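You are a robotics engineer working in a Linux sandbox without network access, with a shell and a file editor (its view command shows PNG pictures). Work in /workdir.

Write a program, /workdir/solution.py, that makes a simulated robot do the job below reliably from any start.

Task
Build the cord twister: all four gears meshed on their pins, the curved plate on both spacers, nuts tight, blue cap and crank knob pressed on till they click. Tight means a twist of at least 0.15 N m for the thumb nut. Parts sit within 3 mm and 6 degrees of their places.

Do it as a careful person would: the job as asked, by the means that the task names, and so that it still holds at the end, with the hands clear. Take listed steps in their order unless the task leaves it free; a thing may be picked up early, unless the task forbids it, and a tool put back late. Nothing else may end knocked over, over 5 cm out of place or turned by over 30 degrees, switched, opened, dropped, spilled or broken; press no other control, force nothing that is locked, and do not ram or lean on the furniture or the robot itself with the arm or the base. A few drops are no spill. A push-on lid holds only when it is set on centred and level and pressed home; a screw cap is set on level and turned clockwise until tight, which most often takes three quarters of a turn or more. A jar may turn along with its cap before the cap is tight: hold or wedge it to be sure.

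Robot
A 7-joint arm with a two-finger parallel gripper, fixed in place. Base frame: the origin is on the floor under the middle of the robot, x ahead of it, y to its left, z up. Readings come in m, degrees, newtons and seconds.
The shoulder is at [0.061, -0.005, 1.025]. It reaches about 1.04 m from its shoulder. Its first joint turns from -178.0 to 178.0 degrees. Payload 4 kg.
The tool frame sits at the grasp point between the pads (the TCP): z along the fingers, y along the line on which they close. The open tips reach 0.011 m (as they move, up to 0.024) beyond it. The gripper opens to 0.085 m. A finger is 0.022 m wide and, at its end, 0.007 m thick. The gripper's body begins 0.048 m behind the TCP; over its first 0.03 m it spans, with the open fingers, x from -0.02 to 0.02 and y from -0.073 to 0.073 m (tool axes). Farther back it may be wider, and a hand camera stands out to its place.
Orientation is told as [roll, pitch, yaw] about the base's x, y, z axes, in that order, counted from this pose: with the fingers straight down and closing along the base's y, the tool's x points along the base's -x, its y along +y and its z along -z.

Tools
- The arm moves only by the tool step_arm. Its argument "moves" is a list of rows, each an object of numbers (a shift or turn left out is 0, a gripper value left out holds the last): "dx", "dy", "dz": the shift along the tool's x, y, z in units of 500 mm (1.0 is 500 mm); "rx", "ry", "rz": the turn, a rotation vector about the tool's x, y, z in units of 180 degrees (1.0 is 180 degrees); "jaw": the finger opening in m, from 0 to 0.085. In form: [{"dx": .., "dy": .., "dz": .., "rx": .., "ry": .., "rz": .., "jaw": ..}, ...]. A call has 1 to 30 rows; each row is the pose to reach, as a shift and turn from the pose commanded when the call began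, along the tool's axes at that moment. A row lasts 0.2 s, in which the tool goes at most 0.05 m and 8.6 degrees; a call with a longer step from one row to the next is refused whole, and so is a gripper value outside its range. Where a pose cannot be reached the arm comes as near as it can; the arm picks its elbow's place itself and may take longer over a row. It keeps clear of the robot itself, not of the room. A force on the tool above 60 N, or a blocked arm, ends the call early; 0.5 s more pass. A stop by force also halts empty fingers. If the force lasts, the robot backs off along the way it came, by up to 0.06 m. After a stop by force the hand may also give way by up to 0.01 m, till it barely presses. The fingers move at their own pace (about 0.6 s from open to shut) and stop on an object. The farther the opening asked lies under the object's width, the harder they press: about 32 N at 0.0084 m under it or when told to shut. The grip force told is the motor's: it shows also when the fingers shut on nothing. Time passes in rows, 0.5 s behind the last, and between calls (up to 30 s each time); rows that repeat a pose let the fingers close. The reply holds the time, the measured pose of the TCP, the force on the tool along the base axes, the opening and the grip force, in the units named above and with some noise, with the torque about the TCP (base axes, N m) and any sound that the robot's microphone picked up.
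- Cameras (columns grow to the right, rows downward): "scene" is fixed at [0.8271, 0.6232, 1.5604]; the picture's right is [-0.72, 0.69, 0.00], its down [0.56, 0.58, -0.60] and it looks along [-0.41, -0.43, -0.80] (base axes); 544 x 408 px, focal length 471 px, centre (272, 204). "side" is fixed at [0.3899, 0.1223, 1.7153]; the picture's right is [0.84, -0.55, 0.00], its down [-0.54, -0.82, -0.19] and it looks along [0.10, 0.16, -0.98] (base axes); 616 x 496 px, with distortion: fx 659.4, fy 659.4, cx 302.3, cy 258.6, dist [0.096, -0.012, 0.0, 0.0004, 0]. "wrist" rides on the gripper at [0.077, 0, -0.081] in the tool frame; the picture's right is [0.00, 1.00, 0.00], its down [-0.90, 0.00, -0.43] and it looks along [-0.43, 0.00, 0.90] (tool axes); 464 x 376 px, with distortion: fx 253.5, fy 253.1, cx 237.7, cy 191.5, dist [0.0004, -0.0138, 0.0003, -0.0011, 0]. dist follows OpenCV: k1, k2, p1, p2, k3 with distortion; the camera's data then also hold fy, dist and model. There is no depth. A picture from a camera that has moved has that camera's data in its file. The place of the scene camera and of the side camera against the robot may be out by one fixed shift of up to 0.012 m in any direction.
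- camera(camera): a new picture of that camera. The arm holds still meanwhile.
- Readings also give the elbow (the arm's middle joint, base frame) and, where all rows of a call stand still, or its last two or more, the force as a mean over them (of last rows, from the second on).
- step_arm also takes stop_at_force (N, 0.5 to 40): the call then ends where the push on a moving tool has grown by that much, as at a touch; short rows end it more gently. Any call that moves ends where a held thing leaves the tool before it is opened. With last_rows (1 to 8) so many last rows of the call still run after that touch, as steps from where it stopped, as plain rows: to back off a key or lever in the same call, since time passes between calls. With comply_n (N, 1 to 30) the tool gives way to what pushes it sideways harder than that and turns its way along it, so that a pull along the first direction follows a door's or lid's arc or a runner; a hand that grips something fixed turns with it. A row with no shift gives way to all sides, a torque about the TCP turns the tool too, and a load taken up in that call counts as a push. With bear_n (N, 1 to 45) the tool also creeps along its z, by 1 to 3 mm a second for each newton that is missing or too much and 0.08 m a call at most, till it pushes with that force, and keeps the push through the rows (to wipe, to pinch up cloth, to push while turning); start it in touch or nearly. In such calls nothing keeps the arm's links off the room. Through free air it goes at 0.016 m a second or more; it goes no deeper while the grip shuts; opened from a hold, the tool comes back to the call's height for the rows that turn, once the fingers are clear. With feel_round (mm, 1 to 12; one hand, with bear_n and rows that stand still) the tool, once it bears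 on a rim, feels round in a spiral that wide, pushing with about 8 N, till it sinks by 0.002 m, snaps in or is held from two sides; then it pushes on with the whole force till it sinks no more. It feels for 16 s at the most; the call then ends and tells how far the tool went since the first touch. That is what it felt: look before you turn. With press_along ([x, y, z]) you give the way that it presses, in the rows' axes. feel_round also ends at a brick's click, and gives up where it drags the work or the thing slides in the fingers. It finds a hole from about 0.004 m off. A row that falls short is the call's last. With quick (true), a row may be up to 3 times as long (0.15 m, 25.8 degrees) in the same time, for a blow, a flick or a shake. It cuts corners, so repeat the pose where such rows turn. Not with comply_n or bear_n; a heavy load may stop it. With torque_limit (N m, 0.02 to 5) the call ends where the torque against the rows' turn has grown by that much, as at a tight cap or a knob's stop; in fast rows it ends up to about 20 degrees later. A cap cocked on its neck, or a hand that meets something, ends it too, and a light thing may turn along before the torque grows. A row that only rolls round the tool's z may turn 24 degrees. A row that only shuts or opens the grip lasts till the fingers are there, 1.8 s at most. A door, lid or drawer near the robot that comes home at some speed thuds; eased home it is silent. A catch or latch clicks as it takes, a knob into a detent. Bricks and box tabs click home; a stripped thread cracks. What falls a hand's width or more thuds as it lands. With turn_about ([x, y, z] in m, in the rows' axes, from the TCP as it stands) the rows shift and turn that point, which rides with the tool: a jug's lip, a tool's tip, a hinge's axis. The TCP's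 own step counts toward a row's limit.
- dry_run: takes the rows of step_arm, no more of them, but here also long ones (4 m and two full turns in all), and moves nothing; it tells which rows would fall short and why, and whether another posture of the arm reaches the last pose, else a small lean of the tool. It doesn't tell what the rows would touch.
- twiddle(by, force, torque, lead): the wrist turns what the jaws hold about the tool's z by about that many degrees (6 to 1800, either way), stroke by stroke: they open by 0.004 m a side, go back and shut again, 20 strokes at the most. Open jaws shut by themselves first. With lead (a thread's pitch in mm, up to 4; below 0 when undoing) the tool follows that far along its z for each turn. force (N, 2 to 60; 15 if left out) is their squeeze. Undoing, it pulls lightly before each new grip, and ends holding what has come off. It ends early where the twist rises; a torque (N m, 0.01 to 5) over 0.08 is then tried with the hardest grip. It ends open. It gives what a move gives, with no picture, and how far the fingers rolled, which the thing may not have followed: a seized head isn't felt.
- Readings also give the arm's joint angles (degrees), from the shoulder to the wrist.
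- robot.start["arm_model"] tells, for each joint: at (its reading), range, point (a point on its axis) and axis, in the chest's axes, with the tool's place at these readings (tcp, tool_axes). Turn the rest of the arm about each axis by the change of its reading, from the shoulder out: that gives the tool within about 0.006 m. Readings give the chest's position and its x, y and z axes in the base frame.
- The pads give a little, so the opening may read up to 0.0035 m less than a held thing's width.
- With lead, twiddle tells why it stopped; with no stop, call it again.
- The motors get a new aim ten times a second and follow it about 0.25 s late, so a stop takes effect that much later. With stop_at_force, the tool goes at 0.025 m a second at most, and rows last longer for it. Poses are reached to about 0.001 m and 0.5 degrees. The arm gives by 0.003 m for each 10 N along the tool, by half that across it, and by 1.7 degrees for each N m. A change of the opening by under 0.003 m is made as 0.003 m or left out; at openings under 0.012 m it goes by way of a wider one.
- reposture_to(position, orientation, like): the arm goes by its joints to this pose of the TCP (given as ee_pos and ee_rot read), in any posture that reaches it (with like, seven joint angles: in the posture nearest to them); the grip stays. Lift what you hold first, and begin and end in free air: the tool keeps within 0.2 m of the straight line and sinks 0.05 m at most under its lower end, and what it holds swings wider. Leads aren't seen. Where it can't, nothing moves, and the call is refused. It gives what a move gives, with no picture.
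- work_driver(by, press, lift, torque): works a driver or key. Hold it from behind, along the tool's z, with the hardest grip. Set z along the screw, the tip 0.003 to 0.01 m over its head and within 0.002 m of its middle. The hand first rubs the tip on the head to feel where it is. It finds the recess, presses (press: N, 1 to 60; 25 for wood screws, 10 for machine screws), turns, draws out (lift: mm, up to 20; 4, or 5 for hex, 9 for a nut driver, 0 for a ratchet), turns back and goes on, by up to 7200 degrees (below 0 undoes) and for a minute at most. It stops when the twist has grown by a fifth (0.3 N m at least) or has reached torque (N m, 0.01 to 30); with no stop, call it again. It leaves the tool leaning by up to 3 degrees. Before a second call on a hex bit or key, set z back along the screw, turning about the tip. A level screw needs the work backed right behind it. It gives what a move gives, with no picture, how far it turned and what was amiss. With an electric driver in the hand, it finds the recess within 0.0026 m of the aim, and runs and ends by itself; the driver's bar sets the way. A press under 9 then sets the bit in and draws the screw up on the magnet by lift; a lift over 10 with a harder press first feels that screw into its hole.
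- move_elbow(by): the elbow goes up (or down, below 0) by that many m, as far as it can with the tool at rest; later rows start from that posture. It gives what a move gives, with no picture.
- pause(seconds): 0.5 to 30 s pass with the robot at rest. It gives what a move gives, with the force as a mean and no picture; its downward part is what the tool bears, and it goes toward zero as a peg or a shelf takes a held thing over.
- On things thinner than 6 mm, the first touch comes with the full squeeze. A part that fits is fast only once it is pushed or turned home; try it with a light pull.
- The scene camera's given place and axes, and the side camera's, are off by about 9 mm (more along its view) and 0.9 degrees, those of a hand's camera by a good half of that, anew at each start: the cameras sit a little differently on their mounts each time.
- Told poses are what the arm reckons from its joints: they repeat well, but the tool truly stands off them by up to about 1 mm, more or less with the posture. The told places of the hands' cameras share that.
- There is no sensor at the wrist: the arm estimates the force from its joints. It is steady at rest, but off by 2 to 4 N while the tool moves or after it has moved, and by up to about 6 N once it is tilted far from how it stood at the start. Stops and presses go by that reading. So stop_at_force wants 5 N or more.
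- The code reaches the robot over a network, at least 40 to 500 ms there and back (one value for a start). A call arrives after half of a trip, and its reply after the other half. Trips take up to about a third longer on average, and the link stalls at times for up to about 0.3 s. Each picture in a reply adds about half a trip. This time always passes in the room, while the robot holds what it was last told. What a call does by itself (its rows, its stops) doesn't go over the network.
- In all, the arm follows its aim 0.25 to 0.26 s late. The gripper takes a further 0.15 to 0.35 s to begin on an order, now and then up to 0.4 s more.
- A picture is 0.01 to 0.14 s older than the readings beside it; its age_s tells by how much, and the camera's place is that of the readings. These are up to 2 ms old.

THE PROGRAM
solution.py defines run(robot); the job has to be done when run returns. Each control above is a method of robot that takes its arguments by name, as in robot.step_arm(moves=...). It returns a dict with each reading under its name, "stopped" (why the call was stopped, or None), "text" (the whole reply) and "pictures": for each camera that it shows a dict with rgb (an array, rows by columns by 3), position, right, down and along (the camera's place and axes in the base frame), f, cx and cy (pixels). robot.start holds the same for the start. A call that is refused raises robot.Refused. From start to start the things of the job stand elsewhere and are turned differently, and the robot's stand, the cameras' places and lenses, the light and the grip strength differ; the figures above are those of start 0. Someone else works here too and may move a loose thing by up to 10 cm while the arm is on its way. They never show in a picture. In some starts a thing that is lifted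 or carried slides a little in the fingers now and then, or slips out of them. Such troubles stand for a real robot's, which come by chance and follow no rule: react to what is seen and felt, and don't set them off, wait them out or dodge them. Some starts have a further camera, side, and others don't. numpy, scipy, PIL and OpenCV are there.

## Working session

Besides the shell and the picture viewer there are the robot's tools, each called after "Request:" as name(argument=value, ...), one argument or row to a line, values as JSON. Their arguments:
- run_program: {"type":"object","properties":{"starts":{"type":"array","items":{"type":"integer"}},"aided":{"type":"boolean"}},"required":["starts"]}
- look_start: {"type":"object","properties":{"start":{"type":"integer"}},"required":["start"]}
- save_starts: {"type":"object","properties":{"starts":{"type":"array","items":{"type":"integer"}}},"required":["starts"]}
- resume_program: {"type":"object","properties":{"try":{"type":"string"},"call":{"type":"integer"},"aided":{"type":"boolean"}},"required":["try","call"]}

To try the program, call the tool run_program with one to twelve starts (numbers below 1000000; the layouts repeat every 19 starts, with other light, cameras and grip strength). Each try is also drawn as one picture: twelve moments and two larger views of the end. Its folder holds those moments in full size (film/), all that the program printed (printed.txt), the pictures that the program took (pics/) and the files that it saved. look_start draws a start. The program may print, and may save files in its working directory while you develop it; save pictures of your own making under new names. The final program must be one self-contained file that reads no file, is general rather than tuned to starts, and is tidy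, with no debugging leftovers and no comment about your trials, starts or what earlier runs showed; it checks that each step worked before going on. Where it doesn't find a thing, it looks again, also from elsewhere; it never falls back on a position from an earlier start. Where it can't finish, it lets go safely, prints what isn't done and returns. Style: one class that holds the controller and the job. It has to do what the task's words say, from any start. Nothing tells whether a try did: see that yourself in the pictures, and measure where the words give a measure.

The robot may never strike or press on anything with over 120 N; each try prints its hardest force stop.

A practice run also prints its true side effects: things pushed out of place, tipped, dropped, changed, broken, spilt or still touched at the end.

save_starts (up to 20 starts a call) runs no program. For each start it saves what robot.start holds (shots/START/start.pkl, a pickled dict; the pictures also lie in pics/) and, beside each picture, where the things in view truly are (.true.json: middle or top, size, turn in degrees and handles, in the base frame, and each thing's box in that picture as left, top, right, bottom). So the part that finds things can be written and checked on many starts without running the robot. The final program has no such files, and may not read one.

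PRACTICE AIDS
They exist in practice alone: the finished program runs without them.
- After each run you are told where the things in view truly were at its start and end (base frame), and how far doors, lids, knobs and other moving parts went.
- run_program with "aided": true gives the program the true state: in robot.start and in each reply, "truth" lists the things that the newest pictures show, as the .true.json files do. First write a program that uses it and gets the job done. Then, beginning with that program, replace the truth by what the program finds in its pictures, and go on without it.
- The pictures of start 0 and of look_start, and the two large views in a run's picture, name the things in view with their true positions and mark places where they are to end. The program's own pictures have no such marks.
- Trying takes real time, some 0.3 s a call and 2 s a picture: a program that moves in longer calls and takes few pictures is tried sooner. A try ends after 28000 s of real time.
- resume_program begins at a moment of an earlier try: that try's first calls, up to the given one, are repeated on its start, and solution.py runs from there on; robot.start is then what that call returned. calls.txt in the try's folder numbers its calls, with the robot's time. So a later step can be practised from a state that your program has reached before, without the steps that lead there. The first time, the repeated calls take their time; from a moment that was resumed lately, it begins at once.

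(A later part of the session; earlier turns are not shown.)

```bash
cd /workdir; grep -n "def pose_at\|def seat\b\|def seat(\|def fit(" src/*.py; for f in src/*.py; do awk -v f=$f 'length>100{print f":"NR": "$0}' $f; done; cat src/e_search.py src/f_hand.py src/g_board.py
```

```text
src/d_kit.py:108:def seat(at, height, angle=0.0):
src/e_search.py:98:    def pose_at(values):
src/f_hand.py:111:def pose_at(joints, shoulder):
src/h_relief.py:134:    def fit(views, solids, pose, values, reaches):
src/x_job.py:342:    def seat(self, part):
src/x_job.py:694:    def fit(self, part_kind, slot):
src/d_kit.py:21: STUD_SOLIDS = [[lathe([(2.9, 0), (2.9, 29), (2, 30)], [(2.9, 0), (2.9, 20), (2.9, 29), (2, 30)], at)]
src/f_hand.py:93:     line = about(2, np.arctan2(reach[:, 1], reach[:, 0])) @ about(1, np.arccos(reach[:, 2] / length))
src/g_board.py:35:                 best = frame(middle + spots[at] - BOARD_HEIGHT * UP, turn([0, 0, outward])), score[at]
src/j_plan.py:270:     move = best_of(lambda twin: seat_targets(twin.kind, place), 62 if part.kind is KNOB else 32, "fit")
src/j_plan.py:281:     paths = np.array([[shifted(part.pose, t * length * MM * direction(a)) for t in np.linspace(0, 1, 6)]
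src/x_job.py:95:                 if self.swing_to(self.raised(pose_at(between, self.shoulder), points, 0.17), between):
src/x_job.py:366:         others = relief_of(self.table, [part for part in parts if part is not without], self.ground())
src/x_job.py:498:         spins = {RED_GEAR.name: (0, -3, 3, -6, 6), HOOK_GEAR.name: (0, -7, 7)}.get(part_kind.name, [0])
src/x_job.py:499:         pose, score = max((refine_pose(views, part_kind, before @ spin(a), (0.5, 0.5, 0.3, 1.5, 1.5, 2),

# ---------------------------------------------------------------- finding a part's pose

def tints(rgb, white):
    """Redness, yellowness and lightness of colours, as logarithms against the grey felt."""
    r, g, b = np.moveaxis(np.log((rgb + 8) / (white + 8)), -1, 0)
    return np.stack([r - g, g - b, (r + g + b) / 3], -1).astype(np.float32)


def likeness(rgb, white, part_kind):
    """How like a part's colour these colours are, allowing for a picture that is too bright."""
    (redness, yellowness, lightness), spread = part_kind.colour
    logs = np.array([redness, 0, -yellowness]) + lightness - (redness - yellowness) / 3
    expected = tints(np.minimum((white + 8) * np.exp(logs) - 8, 255), white)
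    return 1 / (1 + 0.25 * (((tints(rgb, white) - expected) / spread) ** 2).sum(-1) ** 1.5)


def clue_maps(view, part_kind, middle, reach):
    """Round a pixel: how strong the edges are in eight directions, then the colour's likeness."""
    size = 2 * reach + 1
    patch = cv2.getRectSubPix(view.rgb, (size, size), tuple(map(float, middle)))
    patch = cv2.GaussianBlur(patch, (0, 0), 0.7)
    level = cv2.GaussianBlur(patch.mean(2), (0, 0), 3) + 40
    gx, gy = (cv2.Sobel(patch, -1, *d) / (4 * level[..., None]) for d in ((1, 0), (0, 1)))
    xx, xy, yy = (gx * gx).sum(2), (gx * gy).sum(2), (gy * gy).sum(2)
    maps = []
    for a in np.arange(8) * np.pi / 8:
        c, s = np.cos(a), np.sin(a)
        across = c * c * xx + 2 * c * s * xy + s * s * yy
        maps.append(across / (across + 4 * (xx + yy - across) + 0.15 ** 2))
    maps.append(likeness(patch, view.white, part_kind))
    spots = np.stack(np.meshgrid(*[np.arange(size) - reach] * 2), -1) + middle
    return np.where(in_sight(view, spots), np.array(maps), 0.15).astype(np.float32)


def attitudes(part_kind):
    """Rotations that sample the ways in which a part may rest."""
    step = 10 if part_kind is KNOB else 20
    phases = {10: (0, 9, 18, 27), 24: (0, 5, 10)}.get(part_kind.teeth, [0])
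    found = []
    for tilt in part_kind.tilts:
        count = max(1, int(round(360 * np.sin(np.radians(tilt)) / step)))
        count = max(count, 8) if 0 < tilt < 180 else count
        found += [turn(tilt * direction(a)) @ turn([0, 0, phase])
                  for a in np.arange(count) * 360 / count for phase in phases]
    return found


def resting(part_kind, spot, rotation):
    """The pose of a part that is turned so, with its middle over a spot on level ground."""
    lowest = (part_kind.skin @ rotation[2]).min()
    return frame(spot - rotation @ part_kind.middle * [1, 1, 0] - lowest * UP, rotation)


def search_poses(views, part_kind, poses, spread):
    """Each pose, shifted by up to spread to where it best explains the pictures, after its
    score; the best come first."""
    steps = [np.linspace(-s, s, 2 * int(round(s / (1.2 * MM))) + 1) for s in spread]
    middle = np.mean([apply(pose, part_kind.middle) for pose in poses], 0)
    places = middle + np.stack(np.meshgrid(*steps), -1).reshape(-1, 3)
    size = np.linalg.norm(part_kind.skin - part_kind.middle, axis=1).max()
    looks = []
    for view in views:
        centre = np.round(project(view, middle))
        shifts = np.round(project(view, places) - centre).astype(int)
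        slack = np.abs(shifts).max()
        extent = int(1.5 * size * view.focal[0] / apply(inverse(view.pose), middle)[2]) + 3
        maps = clue_maps(view, part_kind, centre, extent + slack)
        windows = np.lib.stride_tricks.sliding_window_view(maps, (2 * slack + 1,) * 2, (1, 2))
        looks.append((view, centre, shifts + slack, extent, windows))
    results = []
    for pose in poses:
        total = 0
        for view, centre, shifts, extent, windows in looks:
            local = inverse(view.pose) @ pose
            uv, normal = trace(view, local, visible_edges(part_kind.rough, inverse(local)[:3, 3]))
            bins = np.round(np.arctan2(normal[:, 1], normal[:, 0]) * 8 / np.pi).astype(int) % 8
            core = pixels(view, apply(local, part_kind.core))
            for layer, spots, weight in ((bins, uv, 1.0), (8, core, 0.5)):
                x, y = np.clip(np.round(spots - centre).astype(int) + extent, 0, 2 * extent).T
                total = total + weight * windows[layer, y, x].mean(0)[shifts[:, 1], shifts[:, 0]]
        best = total.argmax()
        results.append((total[best] / len(views), shifted(pose, places[best] - middle)))
    return sorted(results, key=lambda result: -result[0])


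FREE = (3, 3, 3, 8, 8, 10)
LEVEL = (3, 3, 1, 0.01, 0.01, 10)


def refine_pose(views, part_kind, pose, sigma, reaches=(3.5, 2.5, 2, 1.5, 1.5), solids=None,
                pivot=None):
    """Fits a part's pose to the edges.  Returns it with a score between 0 and about 1.
    sigma tells how far it may shift and turn in the pivot's frame."""
    pivot = frame(apply(pose, part_kind.middle)) if pivot is None else pivot
    solids = solids or part_kind.solids

    def pose_at(values):
        return nudged(pivot, values) @ inverse(pivot) @ pose

    def layout(values):
        return [(view, solids, inverse(view.pose) @ pose_at(values)) for view in views]

    values, shares = fit_edges(layout, np.zeros(6), sigma, reaches)
    if np.isnan(shares).all():
        return pose, 0.0
    colour = []
    for view, _, local in layout(values):
        core = apply(local, part_kind.core)
        uv = pixels(view, core)
        uv = uv[in_sight(view, uv, core[:, 2])]
        if len(uv):
            colour.append(likeness(sample(view.rgb, uv[None]), view.white, part_kind).mean())
    return pose_at(values), np.nanmean(shares) + 0.3 * (np.mean(colour or [0]) - 0.5)


def farthest(part_kind, a, b):
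    """The longest way that a point of a part goes from one pose to another."""
    return np.linalg.norm(apply(b - a, part_kind.skin), axis=1).max()


def fit_part(views, part_kind, pose, sigma):
    """As refine_pose, but it also tries the turns that bring small details into place."""
    if part_kind is NUT:
        pose, _ = refine_pose(views, NUT, pose, sigma, (3.5, 2.5, 2), NUT.rough)
        return max((refine_pose(views, NUT, pose @ spin(a), sigma, (2, 1.5, 1.5))
                    for a in (0, 7.5, 15)), key=lambda fit: fit[1])
    pose, score = refine_pose(views, part_kind, pose, sigma)
    if part_kind is RED_GEAR:
        pose = max((pose @ spin(a) for a in range(0, 360, 15)),
                   key=lambda turned: crank_hole_shade(views, turned))
    return pose, score


def crank_hole_shade(views, gear):
    """How much darker than its rim the place is where this pose has the red gear's crank hole."""
    shades = []
    for view in views:
        rings = [circle(r * MM, CRANK_HOLE[2] * MM, CRANK_HOLE[:2] * MM)[:, :3] for r in (1.5, 5.5)]
        inner, outer = (project(view, apply(gear, ring)) for ring in rings)
        if in_sight(view, outer).all():
            hole, rim = (sample(view.rgb, uv[None])[0, :, 0] + 10 for uv in (inner, outer))
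            shades.append(np.log(np.percentile(rim, 30) / hole.mean()))
    return np.mean(shades or [0])


# ---------------------------------------------------------------- the hand and the arm

MOUNT = frame([0.077, 0, -0.0813], turn([0, -25.5, 0]) @ turn([0, 0, 90]))
WIDEST = 85 * MM
RELEASE_GAP = 7 * MM
UPPER_ARM, FOREARM, WRIST = 0.4208, 0.3143, 0.3095


def tip_reach(opening):
    """How far the fingertips stand beyond the tool's origin."""
    return np.sqrt((57.5 * MM) ** 2 - (opening / 2 - 5.7 * MM) ** 2) - 33.4 * MM


def finger_blocks(opening):
    """One finger as convex blocks: half widths along x and (y, z) corners, in millimetres."""
    y, z = opening / 2 / MM, tip_reach(opening) / MM
    shut = 1 - opening / WIDEST
    heel, knuckle = (y + 25.7, z - 51), (62 - 7 * shut ** 2, -87.5 + 24 * shut)

    def link(*joints):
        return [joint + 6.5 * direction(a)[:2] for joint in joints for a in range(0, 360, 45)]

    return [(8.5, [(y, z), (y + 7.5, z), (y + 7.5, z - 2.5), (y, z - 2.5)]),
            (11, [(y, z - 2.5), (y + 7.5, z - 2.5), (y + 7.5, z - 38), (y, z - 38)]),
            (7.5, [(y + 7, z - 3), (y + 11, z - 8), (y + 14.5, z - 38), (y + 7, z - 38)]),
            (19.5, link((y + 7.8, z - 44.5), (13.2, -77.7))),
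            (13, link((y + 7.8, z - 46), heel, knuckle))]


def block_corners(half, outline, side):
    return np.array([(x, side * y, z) for x in (-half, half) for y, z in outline]) * MM


def finger_mask(view, mount, opening, margin):
    """The pixels that the fingers cover."""
    mask = np.zeros(view.rgb.shape[:2], np.uint8)
    for block in finger_blocks(opening):
        for side in (-1, 1):
            points = apply(inverse(mount), block_corners(*block, side))
            uv = points[:, :2] / np.maximum(points[:, 2:], 0.01) * view.focal + view.centre
            cv2.fillConvexPoly(mask, cv2.convexHull(np.round(uv).astype(np.int32)), 1)
    return cv2.dilate(mask, disc(margin)) > 0


def attitude(pose, shoulder):
    """The tool's lean as a rotation vector, and its yaw, counted so that it never wraps."""
    lean = swing(-UP, pose[:3, 2])
    easy = heading(pose[:3, 3] - shoulder) + 180
    return np.r_[turn_vector(lean)[:2], easy + wrap(heading(-lean.T @ pose[:3, 0]) - easy)]


def route(start, end, shoulder, stride=45 * MM):
    """Poses one row apart from start to end; the wrist turns the way that its joint allows."""
    first, last = attitude(start, shoulder), attitude(end, shoulder)
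    shift = end[:3, 3] - start[:3, 3]
    count = int(max(np.linalg.norm(shift) / stride, np.linalg.norm(last - first) / 8)) + 1
    while True:
        poses = [start]
        for t in np.arange(1, count + 1) / count:
            x, y, yaw = first + t * (last - first)
            poses.append(frame(start[:3, 3] + t * shift, turn([x, y, 0]) @ tool_axes(yaw)))
        if all(np.linalg.norm(turn_vector(inverse(a) @ b)) < 8.4 for a, b in zip(poses, poses[1:])):
            return poses[1:]
        count += 1


def row(step):
    """A shift and turn of the tool in the units of step_arm."""
    values = np.r_[step[:3, 3] / 0.5, turn_vector(step) / 180]
    return dict(zip(("dx", "dy", "dz", "rx", "ry", "rz"), map(float, values)))


def about(axis, angles):
    """Rotation matrices about y or z by an array of angles in radians."""
    return Rotation.from_rotvec(np.ravel(angles)[:, None] * np.eye(3)[axis]).as_matrix()


def three_joints(matrices):
    """The angles (z, y, z) that make up each rotation."""
    m = matrices
    return (np.arctan2(m[:, 1, 2], m[:, 0, 2]), np.arccos(np.clip(m[:, 2, 2], -1, 1)),
            np.arctan2(m[:, 2, 1], -m[:, 2, 0]))


def postures(poses, shoulder):
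    """For each tool pose, how strained the arm's easiest posture is, and its joint angles."""
    reach = poses[:, :3, 3] - WRIST * poses[:, :3, 2] - shoulder
    length = np.linalg.norm(reach, axis=1)
    bend = np.arccos(np.clip((length ** 2 - UPPER_ARM ** 2 - FOREARM ** 2)
                             / (2 * UPPER_ARM * FOREARM), -1, 1))
    line = about(2, np.arctan2(reach[:, 1], reach[:, 0])) @ about(1, np.arccos(reach[:, 2] / length))
    raised = about(1, -np.arctan2(FOREARM * np.sin(bend), UPPER_ARM + FOREARM * np.cos(bend)))
    strains, joints = [], []
    for swivel in (0, -20, 20, -40, 40):
        upper = line @ turn([0, 0, swivel]) @ raised
        q1, q2, q3 = three_joints(upper)
        hand = (upper @ about(1, bend)).transpose(0, 2, 1) @ poses[:, :3, :3] @ turn([0, 0, 180])
        q5, q6, q7 = three_joints(hand)
        for flip, sign in ((0, 1), (np.pi, -1)):
            q = wrap(np.degrees(np.c_[q1, q2, -q3, bend, flip - q5, sign * q6, flip - q7]))
            beyond = np.c_[np.abs(q[:, 3] - 81) - 46, np.abs(q[:, 4]) - 125, np.abs(q[:, 5]) - 97,
                           (np.abs(q[:, 6]) - 115) / 2.5, (20 - np.abs(q[:, 5])) / 2.5] / 14
            strains.append((np.maximum(beyond, 0) ** 3).sum(1) + (swivel / 100) ** 2 + 0.03 * flip)
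            joints.append(q)
    best, each = np.argmin(strains, 0), np.arange(len(poses))
    return np.array(strains)[best, each], np.array(joints)[best, each]


def pose_at(joints, shoulder):
    """The tool's pose at these joint angles."""
    pose = frame(shoulder)
    for roll, bend, length in zip(joints[0:6:2] * [1, -1, -1], joints[1::2],
                                  (UPPER_ARM, FOREARM, WRIST)):
        pose = pose @ spin(roll) @ frame(axes=turn([0, bend, 0])) @ frame(length * UP)
    return pose @ spin(180 - joints[6])


SIGHT_LINE = turn([0, -12, 0]) @ UP


def viewpoint(target, distance, yaw, lean, shoulder):
    """A tool pose from which the camera sees the target clear of the fingers; the tool is
    tipped outward as far as the arm needs to get there."""
    sideways = unit(np.cross(target - shoulder, UP))
    poses = []
    for tip in range(0, 50, 4):
        axes = turn(tip * sideways) @ tool_axes(yaw, lean)
        poses.append(frame(target - axes @ (distance * SIGHT_LINE + MOUNT[:3, 3]), axes))
    strain, _ = postures(np.array(poses), shoulder)
    return poses[np.argmin(np.maximum(strain, 0.3))]


# ---------------------------------------------------------------- finding the board

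def box_mean(image, size, cell):
    return cv2.blur(image, tuple(2 * int(round(s / cell / 2)) + 1 for s in size))


def spot_board(view, shoulder):
    """Where a picture shows a grey board with a brown base on it: its pose and a score."""
    cell = 8 * MM
    span = np.arange(-1.15, 1.15, cell)
    grid = np.stack(np.meshgrid(span, span, [0.0]), -1)[:, :, 0]
    within_reach = np.abs(np.linalg.norm(grid, axis=2) - 0.6) < 0.3
    ring = BOARD_SIZE + 50 * MM
    share = BOARD_SIZE.prod() / ring.prod()
    soft = cv2.GaussianBlur(view.rgb, (0, 0), 1.0)
    redness, yellowness, lightness = np.moveaxis(tints(soft, 140.0), -1, 0)
    grey = (np.abs(redness + 0.02) < 0.13) & (np.abs(yellowness + 0.03) < 0.16) & (lightness > -0.8)
    brown = (redness > 0.08) & (yellowness > -0.03) & (yellowness < redness + 0.1)
    clues = np.dstack([grey, brown]).astype(np.float32)
    best = (None, 0.0)
    for drop in np.arange(0.12, 0.43, 0.05):
        middle = shoulder - drop * UP
        plan = sample(clues, project(view, middle + grid), cv2.BORDER_CONSTANT)
        for yaw in range(0, 180, 4):
            spots = grid @ turn([0, 0, yaw]).T
            grey, brown = np.moveaxis(sample(plan, (spots[..., :2] - span[0]) / cell), -1, 0)
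            on = box_mean(grey, BOARD_SIZE, cell)
            round_it = (box_mean(grey, ring, cell) - share * on) / (1 - share)
            score = (on - round_it + 0.3 * box_mean(brown - grey, (0.1, 0.1), cell)) * within_reach
            at = np.unravel_index(score.argmax(), score.shape)
            if score[at] > best[1]:
                outward = yaw + 180 * (spots[at] @ direction(yaw + 90) < 0)
                best = frame(middle + spots[at] - BOARD_HEIGHT * UP, turn([0, 0, outward])), score[at]
    return best
```

```bash
cd /workdir; cat src/h_relief.py src/i_spots.py
```

```text
# ---------------------------------------------------------------- heights from two pictures

def stereo_points(a, b, low, high):
    """Points between two heights that both views show."""
    between = b.pose[:3, 3] - a.pose[:3, 3]
    across = unit(between)
    along = unit(across * across[2] - UP)
    axes = np.c_[across, np.cross(along, across), along]
    focal, size = 230.0, 500
    scale = focal * np.linalg.norm(between)
    ahead = unit(a.pose[:3, 2] + b.pose[:3, 2] + 2 * a.hand[:3, 2]) @ axes
    middle = focal * ahead[:2] / ahead[2]
    eye = a.pose[2, 3]
    least = int(scale / (eye - low)) - 8
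    count = 16 * int(np.ceil((scale / max(eye - high, 0.09) + 8 - least) / 16))
    columns, rows = np.meshgrid(*[np.arange(size)] * 2)
    u, v = columns - size / 2 + middle[0], rows - size / 2 + middle[1]
    images, valid = [], []
    for view, shift in ((a, least / 2), (b, -least / 2)):
        rays = np.dstack([u + shift, v, np.full_like(u, focal)])
        uv = pixels(view, rays @ axes.T @ view.pose[:3, :3])
        valid.append(cv2.erode(in_sight(view, uv).astype(np.uint8), disc(1)) > 0)
        images.append(np.log(sample(cv2.GaussianBlur(view.rgb, (0, 0), 0.6), uv) + 20))
    if (valid[0] & valid[1]).sum() < 1000:
        return np.zeros((0, 3))
    images[1] += np.median((images[0] - images[1])[valid[0] & valid[1]], axis=0)
    noise = np.random.default_rng(0).integers(0, 255, (2, size, size, 3))
    images = [np.pad(np.where(seen[..., None], np.clip((image - 3) * 97, 0, 255), fill)
                     .astype(np.uint8), ((0, 0), (count, 0), (0, 0)))
              for image, seen, fill in zip(images, valid, noise)]
    matcher = cv2.StereoSGBM_create(
        0, count, 5, P1=900, P2=6000, disp12MaxDiff=1, preFilterCap=31, uniquenessRatio=8,
        speckleWindowSize=80, speckleRange=1, mode=cv2.STEREO_SGBM_MODE_HH)
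    offset = matcher.compute(*images)[:, count:] / 16
    inner = [cv2.erode(seen.astype(np.uint8), disc(3)) > 0 for seen in valid]
    match = np.clip(np.round(columns - offset).astype(int), 0, size - 1)
    good = (offset > 0.5) & inner[0] & inner[1][rows, match]
    rays = np.dstack([u + least / 2, v, np.full_like(u, focal)])[good]
    points = rays / focal * (scale / (offset[good] + least))[:, None] @ axes.T + a.pose[:3, 3]
    return points[(points[:, 2] > low) & (points[:, 2] < high)]


def table_level(points):
    """The height at which the table, the board and the base's top all have points."""
    edges = np.arange(points[:, 2].min() - 0.04, points[:, 2].max() + 0.04, 0.5 * MM)
    counts = ndimage.gaussian_filter1d(np.histogram(points[:, 2], edges)[0].astype(float), 2.5)
    middles = edges[:-1] + 0.25 * MM
    support = sum(np.sqrt(np.interp(middles + step, middles, counts))
                  for step in (0, BOARD_HEIGHT, BOARD_HEIGHT + BASE_HEIGHT))
    return middles[support.argmax()]


# ---------------------------------------------------------------- maps of the table

CELL = 2 * MM
MAP_CORNER = np.array([-0.50, -0.26])
MAP_SIZE = np.array([500, 300])
MAP_GRID = np.stack(np.meshgrid(*[MAP_CORNER[i] + CELL * np.arange(MAP_SIZE[i]) for i in (0, 1)],
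                                [0.0]), -1)[:, :, 0]


def cells_of(points):
    """Rows and columns of the map's cells under points that are given in the map's frame."""
    i = np.clip(np.round((points[..., :2] - MAP_CORNER) / CELL).astype(int), 0, MAP_SIZE - 1)
    return i[..., 1], i[..., 0]


def height_map(points):
    """The highest point over each cell, or nan."""
    heights = np.full(MAP_SIZE[::-1], np.nan, np.float32)
    np.fmax.at(heights, cells_of(points), points[:, 2])
    return heights


def stereo_map(a, b, table):
    points = stereo_points(a, b, table[2, 3] - 0.05, table[2, 3] + 0.15)
    return height_map(apply(inverse(table), points))


def median_map(layers):
    """The median of the layers that have a value."""
    layers = np.sort(layers, axis=0)
    count = np.isfinite(layers).sum(0)
    middle = np.take_along_axis(layers, np.array([np.maximum(count - 1, 0) // 2, count // 2]), 0)
    return middle.mean(0)


def merged_heights(layers):
    """One map from several.  Near the table's edge the floor misleads, so two must agree; behind
    the board things overhang, so the highest counts."""
    middle, highest = median_map(layers), np.fmax.reduce(layers)
    agreeing = (np.abs(layers - middle) < 4 * MM).sum(0)
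    middle = np.where((highest > 60 * MM) & (MAP_GRID[..., 1] > 0.125), highest, middle)
    return np.where((agreeing < 2) & (MAP_GRID[..., 1] < -0.09), np.nan, middle)


def find_rectangle(filled, size, yaws):
    """The pose, in the map's frame, of the rectangle that stands out best in a map of shares."""
    ring = size + 30 * MM
    share = size.prod() / ring.prod()
    span = np.arange(-0.45, 0.45, CELL)
    grid = np.stack(np.meshgrid(span, span, [0.0]), -1)[:, :, 0]
    best = (None, 0.0)
    for yaw in yaws:
        spots = grid @ turn([0, 0, yaw]).T
        plan = sample(np.float32(filled), (spots[..., :2] - MAP_CORNER) / CELL, cv2.BORDER_CONSTANT)
        on = box_mean(plan, size, CELL)
        score = on - (box_mean(plan, ring, CELL) - share * on) / (1 - share)
        at = np.unravel_index(score.argmax(), score.shape)
        if score[at] > best[1]:
            best = frame(spots[at], turn([0, 0, yaw])), score[at]
    return best


def find_base(heights, table):
    """The base's pose, but for half a turn, and a score."""
    top = BOARD_HEIGHT + BASE_HEIGHT
    filled = np.abs(heights - top) < 7 * MM
    pose, score = find_rectangle(filled, BASE_SIZE, range(0, 180, 2))
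    if pose is None:
        return None, 0.0
    on_it = (np.abs(apply(inverse(pose), MAP_GRID)[..., :2]) < BASE_SIZE / 2).all(-1)
    return table @ shifted(pose, np.median(heights[on_it & filled]) * UP), score


def calibrate(alike, turned, base):
    """Fits the camera's place on the hand and the base's pose together.

    The views alike were taken with one attitude of the hand, the turned ones with others.
    Returns the camera's place, the base's pose and the share of edges found in the worst view.
    """
    def fit(views, solids, pose, values, reaches):
        def layout(x):
            mount, placed = nudged(MOUNT, x[:6]), nudged(pose, x[6:])
            return [(view, solids, inverse(view.hand @ mount) @ placed) for view in views]

        sigma = [5, 5, 5, 0.7, 0.7, 0.7, 10, 10, 10, 0.3, 0.3, 3]
        return fit_edges(layout, values, sigma, reaches, np.zeros(12))

    first, _ = fit(alike, BASE_SLAB, base, np.zeros(12), (10, 8, 6, 4, 3, 2))
    carry = base[:3, :3].T @ (alike[0].hand @ MOUNT)[:3, :3]
    offsets = [np.array([x, y, 0]) for x in range(-12, 13, 4) for y in range(-12, 13, 4)]
    trials = []
    for offset in sorted(offsets, key=np.linalg.norm):
        start = first + np.r_[offset, 0, 0, 0, carry @ offset, 0, 0, 0]
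        trials.append(fit(alike + turned, BASE_SLAB, base, start, (8, 6, 4, 3, 2)))
        if np.nanmin(trials[-1][1]) > 0.5:
            break
    values, _ = max(trials, key=lambda trial: np.nanmean(trial[1]))
    base, values[6:] = nudged(base, values[6:]), 0
    fits = []
    for pose in (base, base @ spin(180)):
        x, shares = fit(alike + turned, BASE_SOLIDS, pose, values, (3, 2, 2, 1.5, 1.5))
        fits.append((nudged(MOUNT, x[:6]), nudged(pose, x[6:]), np.nanmin(shares)))
    return max(fits, key=lambda found: found[2])


def find_board(views, heights, table):
    """The pose of the board's underside."""
    pose, _ = find_rectangle(heights > BOARD_HEIGHT / 2, BOARD_SIZE, np.arange(-12, 12.1, 1))
    pose = table @ pose
    values, _ = fit_edges(
        lambda x: [(view, BOARD_SLAB, inverse(view.pose) @ nudged(pose, x)) for view in views],
        np.zeros(6), [3, 3, 0.01, 0.001, 0.001, 1], (8, 7, 6, 5, 4, 3, 2, 2))
    return nudged(pose, values)


def within(pose, size, points, margin=0.0):
    """Which points lie over a rectangle that has this pose."""
    return (np.abs(apply(inverse(pose), points)[..., :2]) < size / 2 + margin).all(-1)


def colours_at(views, points):
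    """The colours that each view shows at a grid of points; nan where it doesn't see them."""
    layers = []
    for view in views:
        uv = project(view, points)
        layers.append(np.where(in_sight(view, uv)[..., None], sample(view.rgb, uv), np.nan))
    return np.array(layers, np.float32)


def felt_colours(colours, felt):
    """The felt's colour in each column of the map, as the light may be uneven."""
    felt = felt & np.isfinite(colours[..., 0])
    weights = ndimage.gaussian_filter1d(np.float32(felt.sum(0)), 20)
    sums = ndimage.gaussian_filter1d(np.where(felt[..., None], colours, 0).sum(0), 20, axis=0)
    known = np.flatnonzero(weights >= 0.05 * weights.max())
    nearest = known[np.abs(np.arange(len(weights))[:, None] - known).argmin(1)]
    return np.float32((sums[nearest] + 170e-6) / (weights[nearest, None] + 1e-6))


# ---------------------------------------------------------------- where parts may be

def footprint(part_kind, rotation):
    """Filters for the mean within a part's outline, and for that in a ring round it."""
    points = (part_kind.skin - part_kind.middle) @ rotation.T
    reach = int(np.abs(points[:, :2]).max() / CELL) + 9
    x, y = np.round(points[:, :2] / CELL).astype(int).T + reach
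    filled = np.zeros((2 * reach + 1,) * 2, np.uint8)
    filled[y, x] = 1
    inner = cv2.erode(filled, disc(1))
    ring = cv2.dilate(filled, disc(7)) - cv2.dilate(filled, disc(2))
    return np.float32(inner / inner.sum()), np.float32(ring / ring.sum())


def likely_spots(part_kind, alike, rise, doubt, count):
    """Where this kind of part may be: (score, point in the map, rotation).  The maps tell the
    colour's likeness, the rise over all that is known, and what to take off the score."""
    raised = 0.1 + 0.9 / (1 + np.exp((4 * MM - rise) / (1.5 * MM)))
    tallest = max(part_kind.top, 2 * part_kind.radius) if part_kind.width < 20 * MM else 32 * MM
    evidence = raised * (0.15 + 0.85 * np.nan_to_num(alike))
    evidence = np.float32(evidence * (rise < tallest + 8 * MM))
    if part_kind is KNOB:
        rotations = [turn([0, 0, yaw]) @ turn([0, 90, 0]) for yaw in range(0, 360, 15)]
    else:
        rotations = [turn([0, 0, yaw]) for yaw in range(0, 360, 4 if part_kind is PLATE else 360)]
    crowding = np.float32(0.7 * evidence + 0.3 * raised)
    scores = np.array([cv2.filter2D(evidence, -1, inner) - cv2.filter2D(crowding, -1, ring)
                       for inner, ring in (footprint(part_kind, r) for r in rotations)])
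    best, score = scores.argmax(0), scores.max(0) - doubt
    spots = []
    for _ in range(count):
        at = np.unravel_index(score.argmax(), score.shape)
        spots.append((score[at], MAP_GRID[at], rotations[best[at]]))
        apart = 40 * MM if part_kind is KNOB else 1.6 * part_kind.radius
        score[np.linalg.norm(MAP_GRID - MAP_GRID[at], axis=2) < apart] = -1
    return spots


def best_views(views, point, count=3):
    """The views that show a point clear of the fingers, and from nearest."""
    margin = np.array([direction(a) for a in range(0, 360, 90)]) * 15 * MM
    seeing = [view for view in views if in_sight(view, project(view, point + margin)).all()]
    return sorted(seeing, key=lambda view: np.linalg.norm(view.pose[:3, 3] - point))[:count]


def unrest(part_kind, pose, ground):
    """By how much a pose, given in the map's frame, sinks in, floats or would topple."""
    skin = apply(pose, part_kind.skin)
    under = np.array([ground[cells_of(skin + CELL * direction(a))] for a in range(0, 360, 90)])
    sunk, gaps = (under.min(0) - skin[:, 2]).max(), skin[:, 2] - under.max(0)
    if part_kind is PLATE:
        return max(sunk - 1.5 * MM, gaps.min() - 10 * MM, 0)
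    touching = skin[gaps < max(gaps.min(), 0) + 1.2 * MM, :2]
    feet = cv2.convexHull(np.float32(touching / MM))
    over = -cv2.pointPolygonTest(feet, tuple(apply(pose, part_kind.middle)[:2] / MM), True) * MM
    return max(sunk - 1.5 * MM, gaps.min() - 1.5 * MM, 0) + np.clip(over - MM, 0, 5 * MM)


def settled(part_kind, pose):
    """The pose turned into the nearest way of resting on level ground, if one is near."""
    axis = pose[:3, 2]
    tilt = min(part_kind.rests, key=lambda rest: abs(rest - tilt_of(pose)))
    if abs(tilt - tilt_of(pose)) > 18:
        return None
    wanted = turn(tilt * direction(heading(axis) + 90)) @ UP
    pivot = frame(apply(pose, part_kind.middle))
    return frame(pivot[:3, 3], swing(axis, wanted)) @ inverse(pivot) @ pose


def is_lying(part):
    return 90 in part.kind.rests and abs(tilt_of(part.pose) - 90) < 20


def misfit(part_kind, pose, heights):
    """How ill a pose, given in the map's frame, agrees with the measured heights.  A smooth
    round back is measured too low, nearer to the height of its outline."""
    skin = apply(pose, part_kind.skin)
    rows, columns = cells_of(skin)
    measured = heights[rows.min():rows.max() + 1, columns.min():columns.max() + 1]
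    top = np.zeros_like(measured)
    np.maximum.at(top, (rows - rows.min(), columns - columns.min()), np.float32(skin[:, 2]))
    inner = cv2.erode(np.uint8(top > 0), disc(1), borderValue=0) > 0
    slack = 4 * MM if is_lying(Record(kind=part_kind, pose=pose)) else 0
    errors = np.maximum(measured - top, top - slack - measured)[inner] / MM
    errors = np.clip(np.nan_to_num(errors, nan=4), 0, 8)
    return 0.04 * max(errors.mean() - 2.5, 0) if inner.any() else 0.0


def peg_tint(views, knob):
    """How far from grey the pictures are where this pose has the knob's steel peg."""
    peg = apply(knob, np.outer(np.linspace(2, 6.5, 6), UP) * MM)
    seen = [tints(sample(view.rgb, project(view, peg)[None])[0], view.white) for view in views]
    return np.median(np.abs(np.vstack(seen)[:, :2]).sum(1))


def identify(views, part_kind, spot, rotation, site, slack):
    """The part that may rest round a spot of the map, with its pose and how well that fits.
    The site has the map's frame (table), its ground and its measured heights."""
    reach = np.linalg.norm(MAP_GRID - spot * [1, 1, 0], axis=2) < part_kind.radius + slack
    low, high = site.ground[reach].min(), site.ground[reach].max()
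    high += 8 * MM if part_kind is PLATE else 0
    place = apply(site.table, [*spot[:2], (low + high) / 2])
    rotations = attitudes(part_kind)
    if part_kind is PLATE:
        rotations = [r @ turn([0, 0, heading(rotation[:, 0]) + a])
                     for r in rotations for a in (-3, 0, 3)]
    to_map = inverse(site.table)

    def unlikelihood(pose):
        return (misfit(part_kind, to_map @ pose, site.heights)
                + min(0.02 * unrest(part_kind, to_map @ pose, site.ground) / MM, 0.2))

    found = search_poses(views, part_kind, [resting(part_kind, place, r) for r in rotations],
                         (slack, slack, (high - low) / 2 + MM))
    starts = [pose for _, pose in found if tilt_of(pose) < 1][:1]
    apart = min(17, np.degrees(4 * MM / part_kind.radius))
    for _, pose in sorted(found[:60], key=lambda f: 0.5 * unlikelihood(f[1]) - f[0]):
        if len(starts) < 6 and all(angle_between(pose[:3, 2], p[:3, 2]) > apart for p in starts):
            starts.append(pose)
    parts = []
    for start in starts:
        fits = [(*fit_part(views, part_kind, start, FREE), 0.0)]
        level = settled(part_kind, start if tilt_of(start) < 1 else fits[0][0])
        if level is not None:
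            fits.append((*fit_part(views, part_kind, level, LEVEL), 0.04))
        for pose, score, credit in fits:
            score += credit - unlikelihood(pose)
            if part_kind is KNOB:
                score -= np.clip(0.7 * (peg_tint(views, pose) - 0.25), 0, 0.3)
            if part_kind is SPACER and tilt_of(pose) > 100:
                pose = pose @ SPACER_FLIP
            parts.append(Record(kind=part_kind, pose=pose, score=score))
    return max(parts, key=lambda part: part.score)


def overlap(a, b):
    """Whether two parts would take up the same room."""
    return any(inside(q.kind.bulk, apply(inverse(q.pose) @ p.pose, p.kind.core)).mean() > 0.08
               for p, q in ((a, b), (b, a)))
```

```bash
cd /workdir; cat src/j_plan.py
```

```text
# ---------------------------------------------------------------- room for the hand

def relief_of(table, parts, under=None):
    """The heights of the parts' skins, over those of another map."""
    heights = np.zeros(MAP_SIZE[::-1], np.float32) if under is None else under.copy()
    for part in parts:
        points = apply(inverse(table) @ part.pose, part.kind.skin)
        np.maximum.at(heights, cells_of(points), points[:, 2])
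    return heights


def ground_of(table, board, base):
    """The heights of the table, the board and the base's top."""
    points = apply(table, MAP_GRID)
    heights = np.where(within(board, BOARD_SIZE, points), BOARD_HEIGHT, 0)
    return np.float32(np.where(within(base, BASE_SIZE, points), base[2, 3] - table[2, 3], heights))


def clutter_of(heights, known):
    """What was measured over and above the known things.  Behind the board, all that wasn't
    seen counts as tall."""
    over = (heights > cv2.dilate(known, disc(3)) + 5 * MM).astype(np.uint8)
    over = cv2.morphologyEx(over, cv2.MORPH_OPEN, np.ones((3, 3), np.uint8), anchor=(1, 1))
    _, labels, stats, _ = cv2.connectedComponentsWithStats(over)
    over &= (stats[:, cv2.CC_STAT_AREA] > 30)[labels]
    unseen = (np.isnan(heights) & (MAP_GRID[..., 1] > 0.15)).astype(np.uint8)
    unseen = cv2.morphologyEx(unseen, cv2.MORPH_OPEN, disc(4))
    measured = cv2.medianBlur(np.nan_to_num(heights), 3)
    return np.float32(np.where(unseen, 0.09, np.where(over, measured, 0)))


def relief_points(relief, middle, floor):
    """Points within the things that stand higher than floor, round a point of the map."""
    near = (np.linalg.norm((MAP_GRID - middle)[..., :2], axis=2) < 0.1) & (relief > floor)
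    return np.vstack([MAP_GRID[near] + (floor + share * (relief[near, None] - floor)) * UP
                      for share in (0.25, 0.5, 0.75, 1)])


def make_room(table, relief, shoulder, margin=1):
    """The relief, widened for the fingers, for their comfort and for the bulk behind them."""
    return Record(to_map=inverse(table), shoulder=shoulder, bare=relief,
                  tight=cv2.dilate(relief, disc(margin)), loose=cv2.dilate(relief, disc(3)),
                  wide=cv2.dilate(relief, disc(6)))


def finger_points(opening, blocks=5):
    """Points along the edges of the fingers."""
    points = []
    for index, (half, outline) in enumerate(finger_blocks(opening)[:blocks]):
        corners = cv2.convexHull(np.float32(outline))[:, 0]
        if index > 2:
            corners = cv2.approxPolyDP(corners, 1.0, True)[:, 0]
        ring = [a + t * (b - a) for a, b in zip(corners, np.roll(corners, -1, 0))
                for t in np.linspace(0, 1, int(np.linalg.norm(b - a) / 7) + 1, endpoint=False)]
        points += [(x, side * y, z) for x in np.linspace(-half, half, 5 if index == 0 else 3)
                   for y, z in ring for side in (-1, 1)]
    return np.array(points) * MM


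def bulk_points():
    """Points on the gripper's body, the wrist and the camera."""
    body = [radius * direction(a) + z * UP for a in range(0, 360, 24)
            for radius, z in ((24, -50), (39, -68), (40, -95), (45, -130), (48, -180), (48, -240),
                              (50, -300))]
    camera = [MOUNT[:3, 3] / MM + (x, y, z) for x in (-30, -10, 10, 25) for y in (-26, -9, 9, 26)
              for z in (8, -18, -45)]
    return np.array(body + camera) * MM


BULK = bulk_points()


def headroom(poses, points, to_map, *reliefs):
    """For each relief and pose, how far the lowest of the points is over the relief."""
    poses = np.float32(to_map @ poses)
    spots = np.float32(points) @ poses[:, :3, :3].transpose(0, 2, 1) + poses[:, None, :3, 3]
    cells = cells_of(spots)
    return [(spots[..., 2] - relief[cells]).min(1) for relief in reliefs]


def lean_of(poses):
    return np.degrees(np.arccos(np.clip(-poses[..., 2, 2], -1, 1)))


def hand_cost(poses, fingers, room):
    """How awkward each tool pose is; infinite where the hand has no room or can't get there."""
    tight, loose = headroom(poses, fingers, room.to_map, room.tight, room.loose)
    bulk, = headroom(poses, BULK, room.to_map, room.wide)
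    cost = np.full(len(poses), np.inf)
    free = (tight > 1.2 * MM) & (bulk > 5 * MM)
    if free.any():
        strain, _ = postures(poses[free], room.shoulder)
        cost[free] = np.where(strain < 1, strain, np.inf)
    return (cost + (lean_of(poses) / 55) ** 2 + 0.4 * (loose < 0)
            + np.clip(0.3 - tight / (8 * MM), 0, 1) + np.clip(0.6 - bulk / (30 * MM), 0, 1))


# ---------------------------------------------------------------- choosing a grasp

def side_grasps(part_kind):
    """Ways to hold a part across its axis, closing along y: poses of the tool, and costs."""
    low, high = part_kind.grip
    line = np.c_[np.zeros((40, 2)), np.linspace(low, high, 40)]
    tip = tip_reach(part_kind.width)
    corners = finger_points(part_kind.width, 2)
    floor = low if part_kind.teeth in (10, 24) else -np.inf
    poses, costs = [], []
    for lean in np.unique(np.outer((-1, 1), (0, 10, 20, 30, 37, 45, 53, 60, 75, 90, 105, 120))):
        axes = tool_axes(0, lean)
        for x in np.arange(-7.5, 8, 2.5) * MM:
            for z in np.arange(low - (6.5 if part_kind is NUT else 1.5) * MM, high, 1.25 * MM):
                pose = frame([x, 0, z] - tip * axes[:, 2], axes)
                across, _, ahead = apply(inverse(pose), line).T
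                on_pad = (np.abs(across) < 9.5 * MM) & (ahead < tip - MM)
                length = on_pad.mean() * (high - low)
                if length > 2.5 * MM and apply(pose, corners)[:, 2].min() > floor:
                    poses.append(pose)
                    costs.append(7 * MM / min(length, 14 * MM)
                                 + (across[on_pad].mean() / (10 * MM)) ** 2
                                 + (4 * MM / (tip - ahead[on_pad].mean())) ** 2 / 4)
    return np.array(poses), np.array(costs)


def cross_grasps(heights, width, depths, leans, cost):
    """Ways to hold a lying part from above, at these heights on its axis, with the fingertips
    so many millimetres beyond the axis."""
    ways = list(product(heights, depths, leans, (-1, 1)))
    poses = [frame(height * UP, tool_axes(0, side * lean))
             @ frame((depth * MM - tip_reach(width)) * UP) for height, depth, lean, side in ways]
    return np.array(poses), np.array([cost + 0.35 * (max(depths) - way[1]) for way in ways])


def end_grasps(part_kind):
    """Ways to hold a lying part by its two ends, even askew."""
    length, faces = part_kind.top, (1.5, 3.5) if part_kind is KNOB else 2.5
    poses, costs = [], []
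    for skew, x, depth, flip in product((0, -8, 8, -16, 16), range(-6, 7), (4, 6), (0, 180)):
        pose = (frame(length / 2 * UP, turn([90, 0, 0]) @ tool_axes(flip + skew))
                @ frame([x * MM, 0, depth * MM - tip_reach(length)]))
        off = (np.abs(apply(inverse(pose), [0 * UP, length * UP])[:, 0]) / MM - faces).max()
        if off < 8:
            poses.append(pose)
            costs.append(2.5 + (max(off, 0) / 5) ** 2 + (skew / 20) ** 2 + 0.2 * (depth < 5))
    return np.array(poses), np.array(costs)


def grasp_family(poses, costs, places, width, gap):
    """Each way of holding at each place, given with its cost; the fingers open by gap more."""
    return Record(poses=np.concatenate([place @ poses for place, _ in places]),
                  costs=np.concatenate([costs + cost for _, cost in places]),
                  style=np.tile(np.arange(len(poses)), len(places)), width=width, gap=gap)


def grasp_families(part):
    """The grasps that a part offers, as poses of the tool in the part's frame."""
    part_kind = part.kind
    poses, costs = side_grasps(part_kind)
    level = heading(part.pose[2, :2])
    places = [(spin(level + a), 0.0) for a in range(0, 360, 15)]
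    if part_kind is PLATE:
        places = [(spin(a) @ frame([0, 52.8 * MM, 0]) @ spin(flip), 0.5 * (a != 0))
                  for a in np.arange(-3, 4) * 22.5 for flip in (0, 180)]
    if part_kind is KNOB:
        costs = costs + 0.5 * (poses[:, 2, 0] > 0)
    families = [grasp_family(poses, costs + extra, places, part_kind.width, gap)
                for gap, extra in ((11 * MM, 0.0), (6 * MM, 0.4))]
    if is_lying(part):
        places = [(spin(level + a), 0.0) for a in range(0, 360, 3)]
        heights = np.interp((0.15, 0.5), (0, 1), part_kind.grip)
        shallow = cross_grasps(heights, part_kind.width, (1, 2, 3), [90], 2.6)
        families += [grasp_family(*shallow, places, part_kind.width, 6 * MM),
                     grasp_family(*end_grasps(part_kind), places[::2], part_kind.top, 8 * MM)]
        if part_kind is KNOB:
            by_neck = cross_grasps([KNOB_NECK], KNOB_NECK_WIDTH, (4, 2), (90, 105, 120), 2.2)
            families.append(grasp_family(*by_neck, places, KNOB_NECK_WIDTH, 8 * MM))
    return families


def holding_points(family, gap):
    return np.r_[finger_points(family.width + gap), finger_points(family.width, 1)]


def best_move(part, families, targets, target_costs, room, steepest=62):
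    """The best way to carry a part to one of the targets, which all have the same tilt."""
    best = None
    for family in families if np.isfinite(target_costs).any() else ():
        here, there = part.pose @ family.poses, targets[0] @ family.poses
        usable = np.flatnonzero((np.abs(here[:, 2, 1]) < 0.33) & (np.abs(there[:, 2, 1]) < 0.33)
                                & (lean_of(here) < 62) & (lean_of(there) < steepest))
        if not len(usable):
            continue
        costs = (family.costs[usable] + 2 * np.abs(here[usable, 2, 1])
                 + hand_cost(here[usable], holding_points(family, family.gap), room))
        bounds = costs + (lean_of(there[usable]) / 55) ** 2 + target_costs.min()
        fingers, tries = holding_points(family, RELEASE_GAP), np.zeros(len(family.style), int)
        for i in np.argsort(bounds):
            if bounds[i] >= (best.cost - 0.1 if best else np.inf) or tries.sum() > 150:
                break
            grasp, style = family.poses[usable[i]], family.style[usable[i]]
            if tries[style] < 2:
                tries[style] += 1
                totals = costs[i] + target_costs + hand_cost(targets @ grasp, fingers, room)
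                if totals.min() < (best.cost if best else np.inf):
                    best = Record(cost=totals.min(), grasp=grasp, target=targets[totals.argmin()],
                                  width=family.width, gap=family.gap)
    return best


def seat_targets(part_kind, place):
    """The turns in which a part may be put on its seat, with their costs."""
    step = 360 if part_kind is PLATE else 36 if part_kind is HOOK_GEAR else 10
    angles = np.arange(0, 360, step)
    costs = (wrap(angles) / 90) ** 4 if part_kind is RED_GEAR else 0.0 * angles
    return np.array([place @ spin(a) for a in angles]), costs


def free_spots(table, board, relief, part_kind):
    """Points on the felt with room round them for a part, and their costs."""
    radius = part_kind.top / 2 if part_kind is KNOB else part_kind.radius
    felt = within(board, BOARD_SIZE, apply(table, MAP_GRID), -radius - 6 * MM)
    room = cv2.distanceTransform(np.uint8(relief < BOARD_HEIGHT + MM), cv2.DIST_L2, 3) * CELL
    room = np.where(felt, np.minimum(room - radius, 45 * MM), 0)
    spots = []
    while room.max() > 12 * MM and len(spots) < 10:
        at = np.unravel_index(room.argmax(), room.shape)
        spots.append((apply(table, MAP_GRID[at] + BOARD_HEIGHT * UP), 1 - room[at] / (45 * MM)))
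        room[np.linalg.norm(MAP_GRID - MAP_GRID[at], axis=2) < 25 * MM] = 0
    return spots


def resting_targets(part, tilt, spots, room):
    """Poses in which to set a part down at this tilt, with their costs."""
    axis = part.pose[:3, 2]
    level = swing(axis, turn(tilt * direction(heading(axis) + 90)) @ UP) @ part.pose[:3, :3]
    turned = [resting(part.kind, np.zeros(3), turn([0, 0, a]) @ level) for a in range(0, 360, 20)]
    targets = np.array([shifted(pose, spot) for spot, _ in spots for pose in turned])
    costs = np.repeat([cost for _, cost in spots], len(turned))
    if tilt == 90:
        costs += np.min([hand_cost(righting_grasps(part.kind, targets, lean),
                                   finger_points(part.kind.width + 11 * MM), room)
                         for lean in ((45,) if part.kind is KNOB else (55, -35))], 0)
    return targets, costs


def righting_grasps(part_kind, poses, lean):
    """For each pose of a lying part, a tool pose that comes at it from the side of its top."""
    grasps = []
    for pose in poses:
        axes = tool_axes(heading(pose[:3, 2]) + 180 * (lean < 0), lean)
        middle = apply(pose, part_kind.grip.mean() * UP)
        grasps.append(frame(middle - tip_reach(part_kind.width) * axes[:, 2], axes))
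    return np.array(grasps)


def plan_move(part, place, room, spots):
    """How to bring a part to its seat or, failing that, to where it can be taken better."""
    twins = [part]
    if part.kind is SPACER and tilt_of(part.pose) > 50:
        twins.append(Record(kind=SPACER, pose=part.pose @ SPACER_FLIP))
    families = [grasp_families(twin) for twin in twins]

    def best_of(targets_for, steepest, way):
        moves = [(best_move(twin, family, *targets_for(twin), room, steepest), twin)
                 for twin, family in zip(twins, families)]
        moves = [Record(**vars(move), start=twin.pose, way=way) for move, twin in moves if move]
        return min(moves, key=lambda move: move.cost, default=None)

    move = best_of(lambda twin: seat_targets(twin.kind, place), 62 if part.kind is KNOB else 32, "fit")
    for tilt in part.kind.rests[:2] if spots else ():
        if not move or move.cost > 4:
            other = best_of(lambda twin: resting_targets(twin, tilt, spots, room), 62, "stage")
            move = other if not move or other and other.cost < move.cost - 1.5 else move
    return move


def plan_drag(part, room, heights):
    """How to slide a lying part, under the half-open fingertips, to where it can be taken."""
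    width, level = part.kind.width, heading(part.pose[2, :2])
    paths = np.array([[shifted(part.pose, t * length * MM * direction(a)) for t in np.linspace(0, 1, 6)]
                      for length in (15, 25, 40, 60) for a in range(0, 360, 15)])
    gaps, = headroom(paths[:, 1:].reshape(-1, 4, 4), part.kind.skin[::3], room.to_map, room.bare)
    ends = room.to_map @ paths[:, -1] @ np.r_[part.kind.middle, 1]
    seen = cv2.blur(np.float32(heights > -5 * MM), (21, 21))[cells_of(ends)]
    paths = paths[(np.abs(gaps - MM) < 3.5 * MM).reshape(-1, 5).all(1) & (seen > 0.8)]
    if not is_lying(part) or not len(paths):
        return None

    def ways_along(poses, opening, depth, gap):
        ways, _ = cross_grasps([np.interp(0.3, (0, 1), part.kind.grip)], opening, [depth], [90], 0)
        ways = np.concatenate([spin(level + a) @ ways for a in range(0, 360, 5)])
        ways = ways[lean_of(part.pose @ ways) < 35]
        tools = (poses[:, :, None] @ ways).reshape(-1, 4, 4)
        costs = hand_cost(tools, finger_points(opening + gap), room) + 2 * np.abs(tools[:, 2, 1])
        return ways, costs.reshape(len(poses), -1, len(ways)).max(1)

    ways, costs = ways_along(paths, 0.8 * width, -0.3 * width / MM, 0)
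    costs += 2 * ways_along(paths[:, -1:], width, 3, 11 * MM)[1].min(1, keepdims=True)
    costs += np.linalg.norm(paths[:, -1, :3, 3] - part.pose[:3, 3], axis=1)[:, None] / (100 * MM)
    path, way = np.unravel_index(costs.argmin(), costs.shape)
    if np.isinf(costs[path, way]):
        return None
    return Record(cost=costs[path, way], grasp=ways[way], start=part.pose, target=paths[path, -1],
                  width=0.8 * width, gap=0, way="drag")
```

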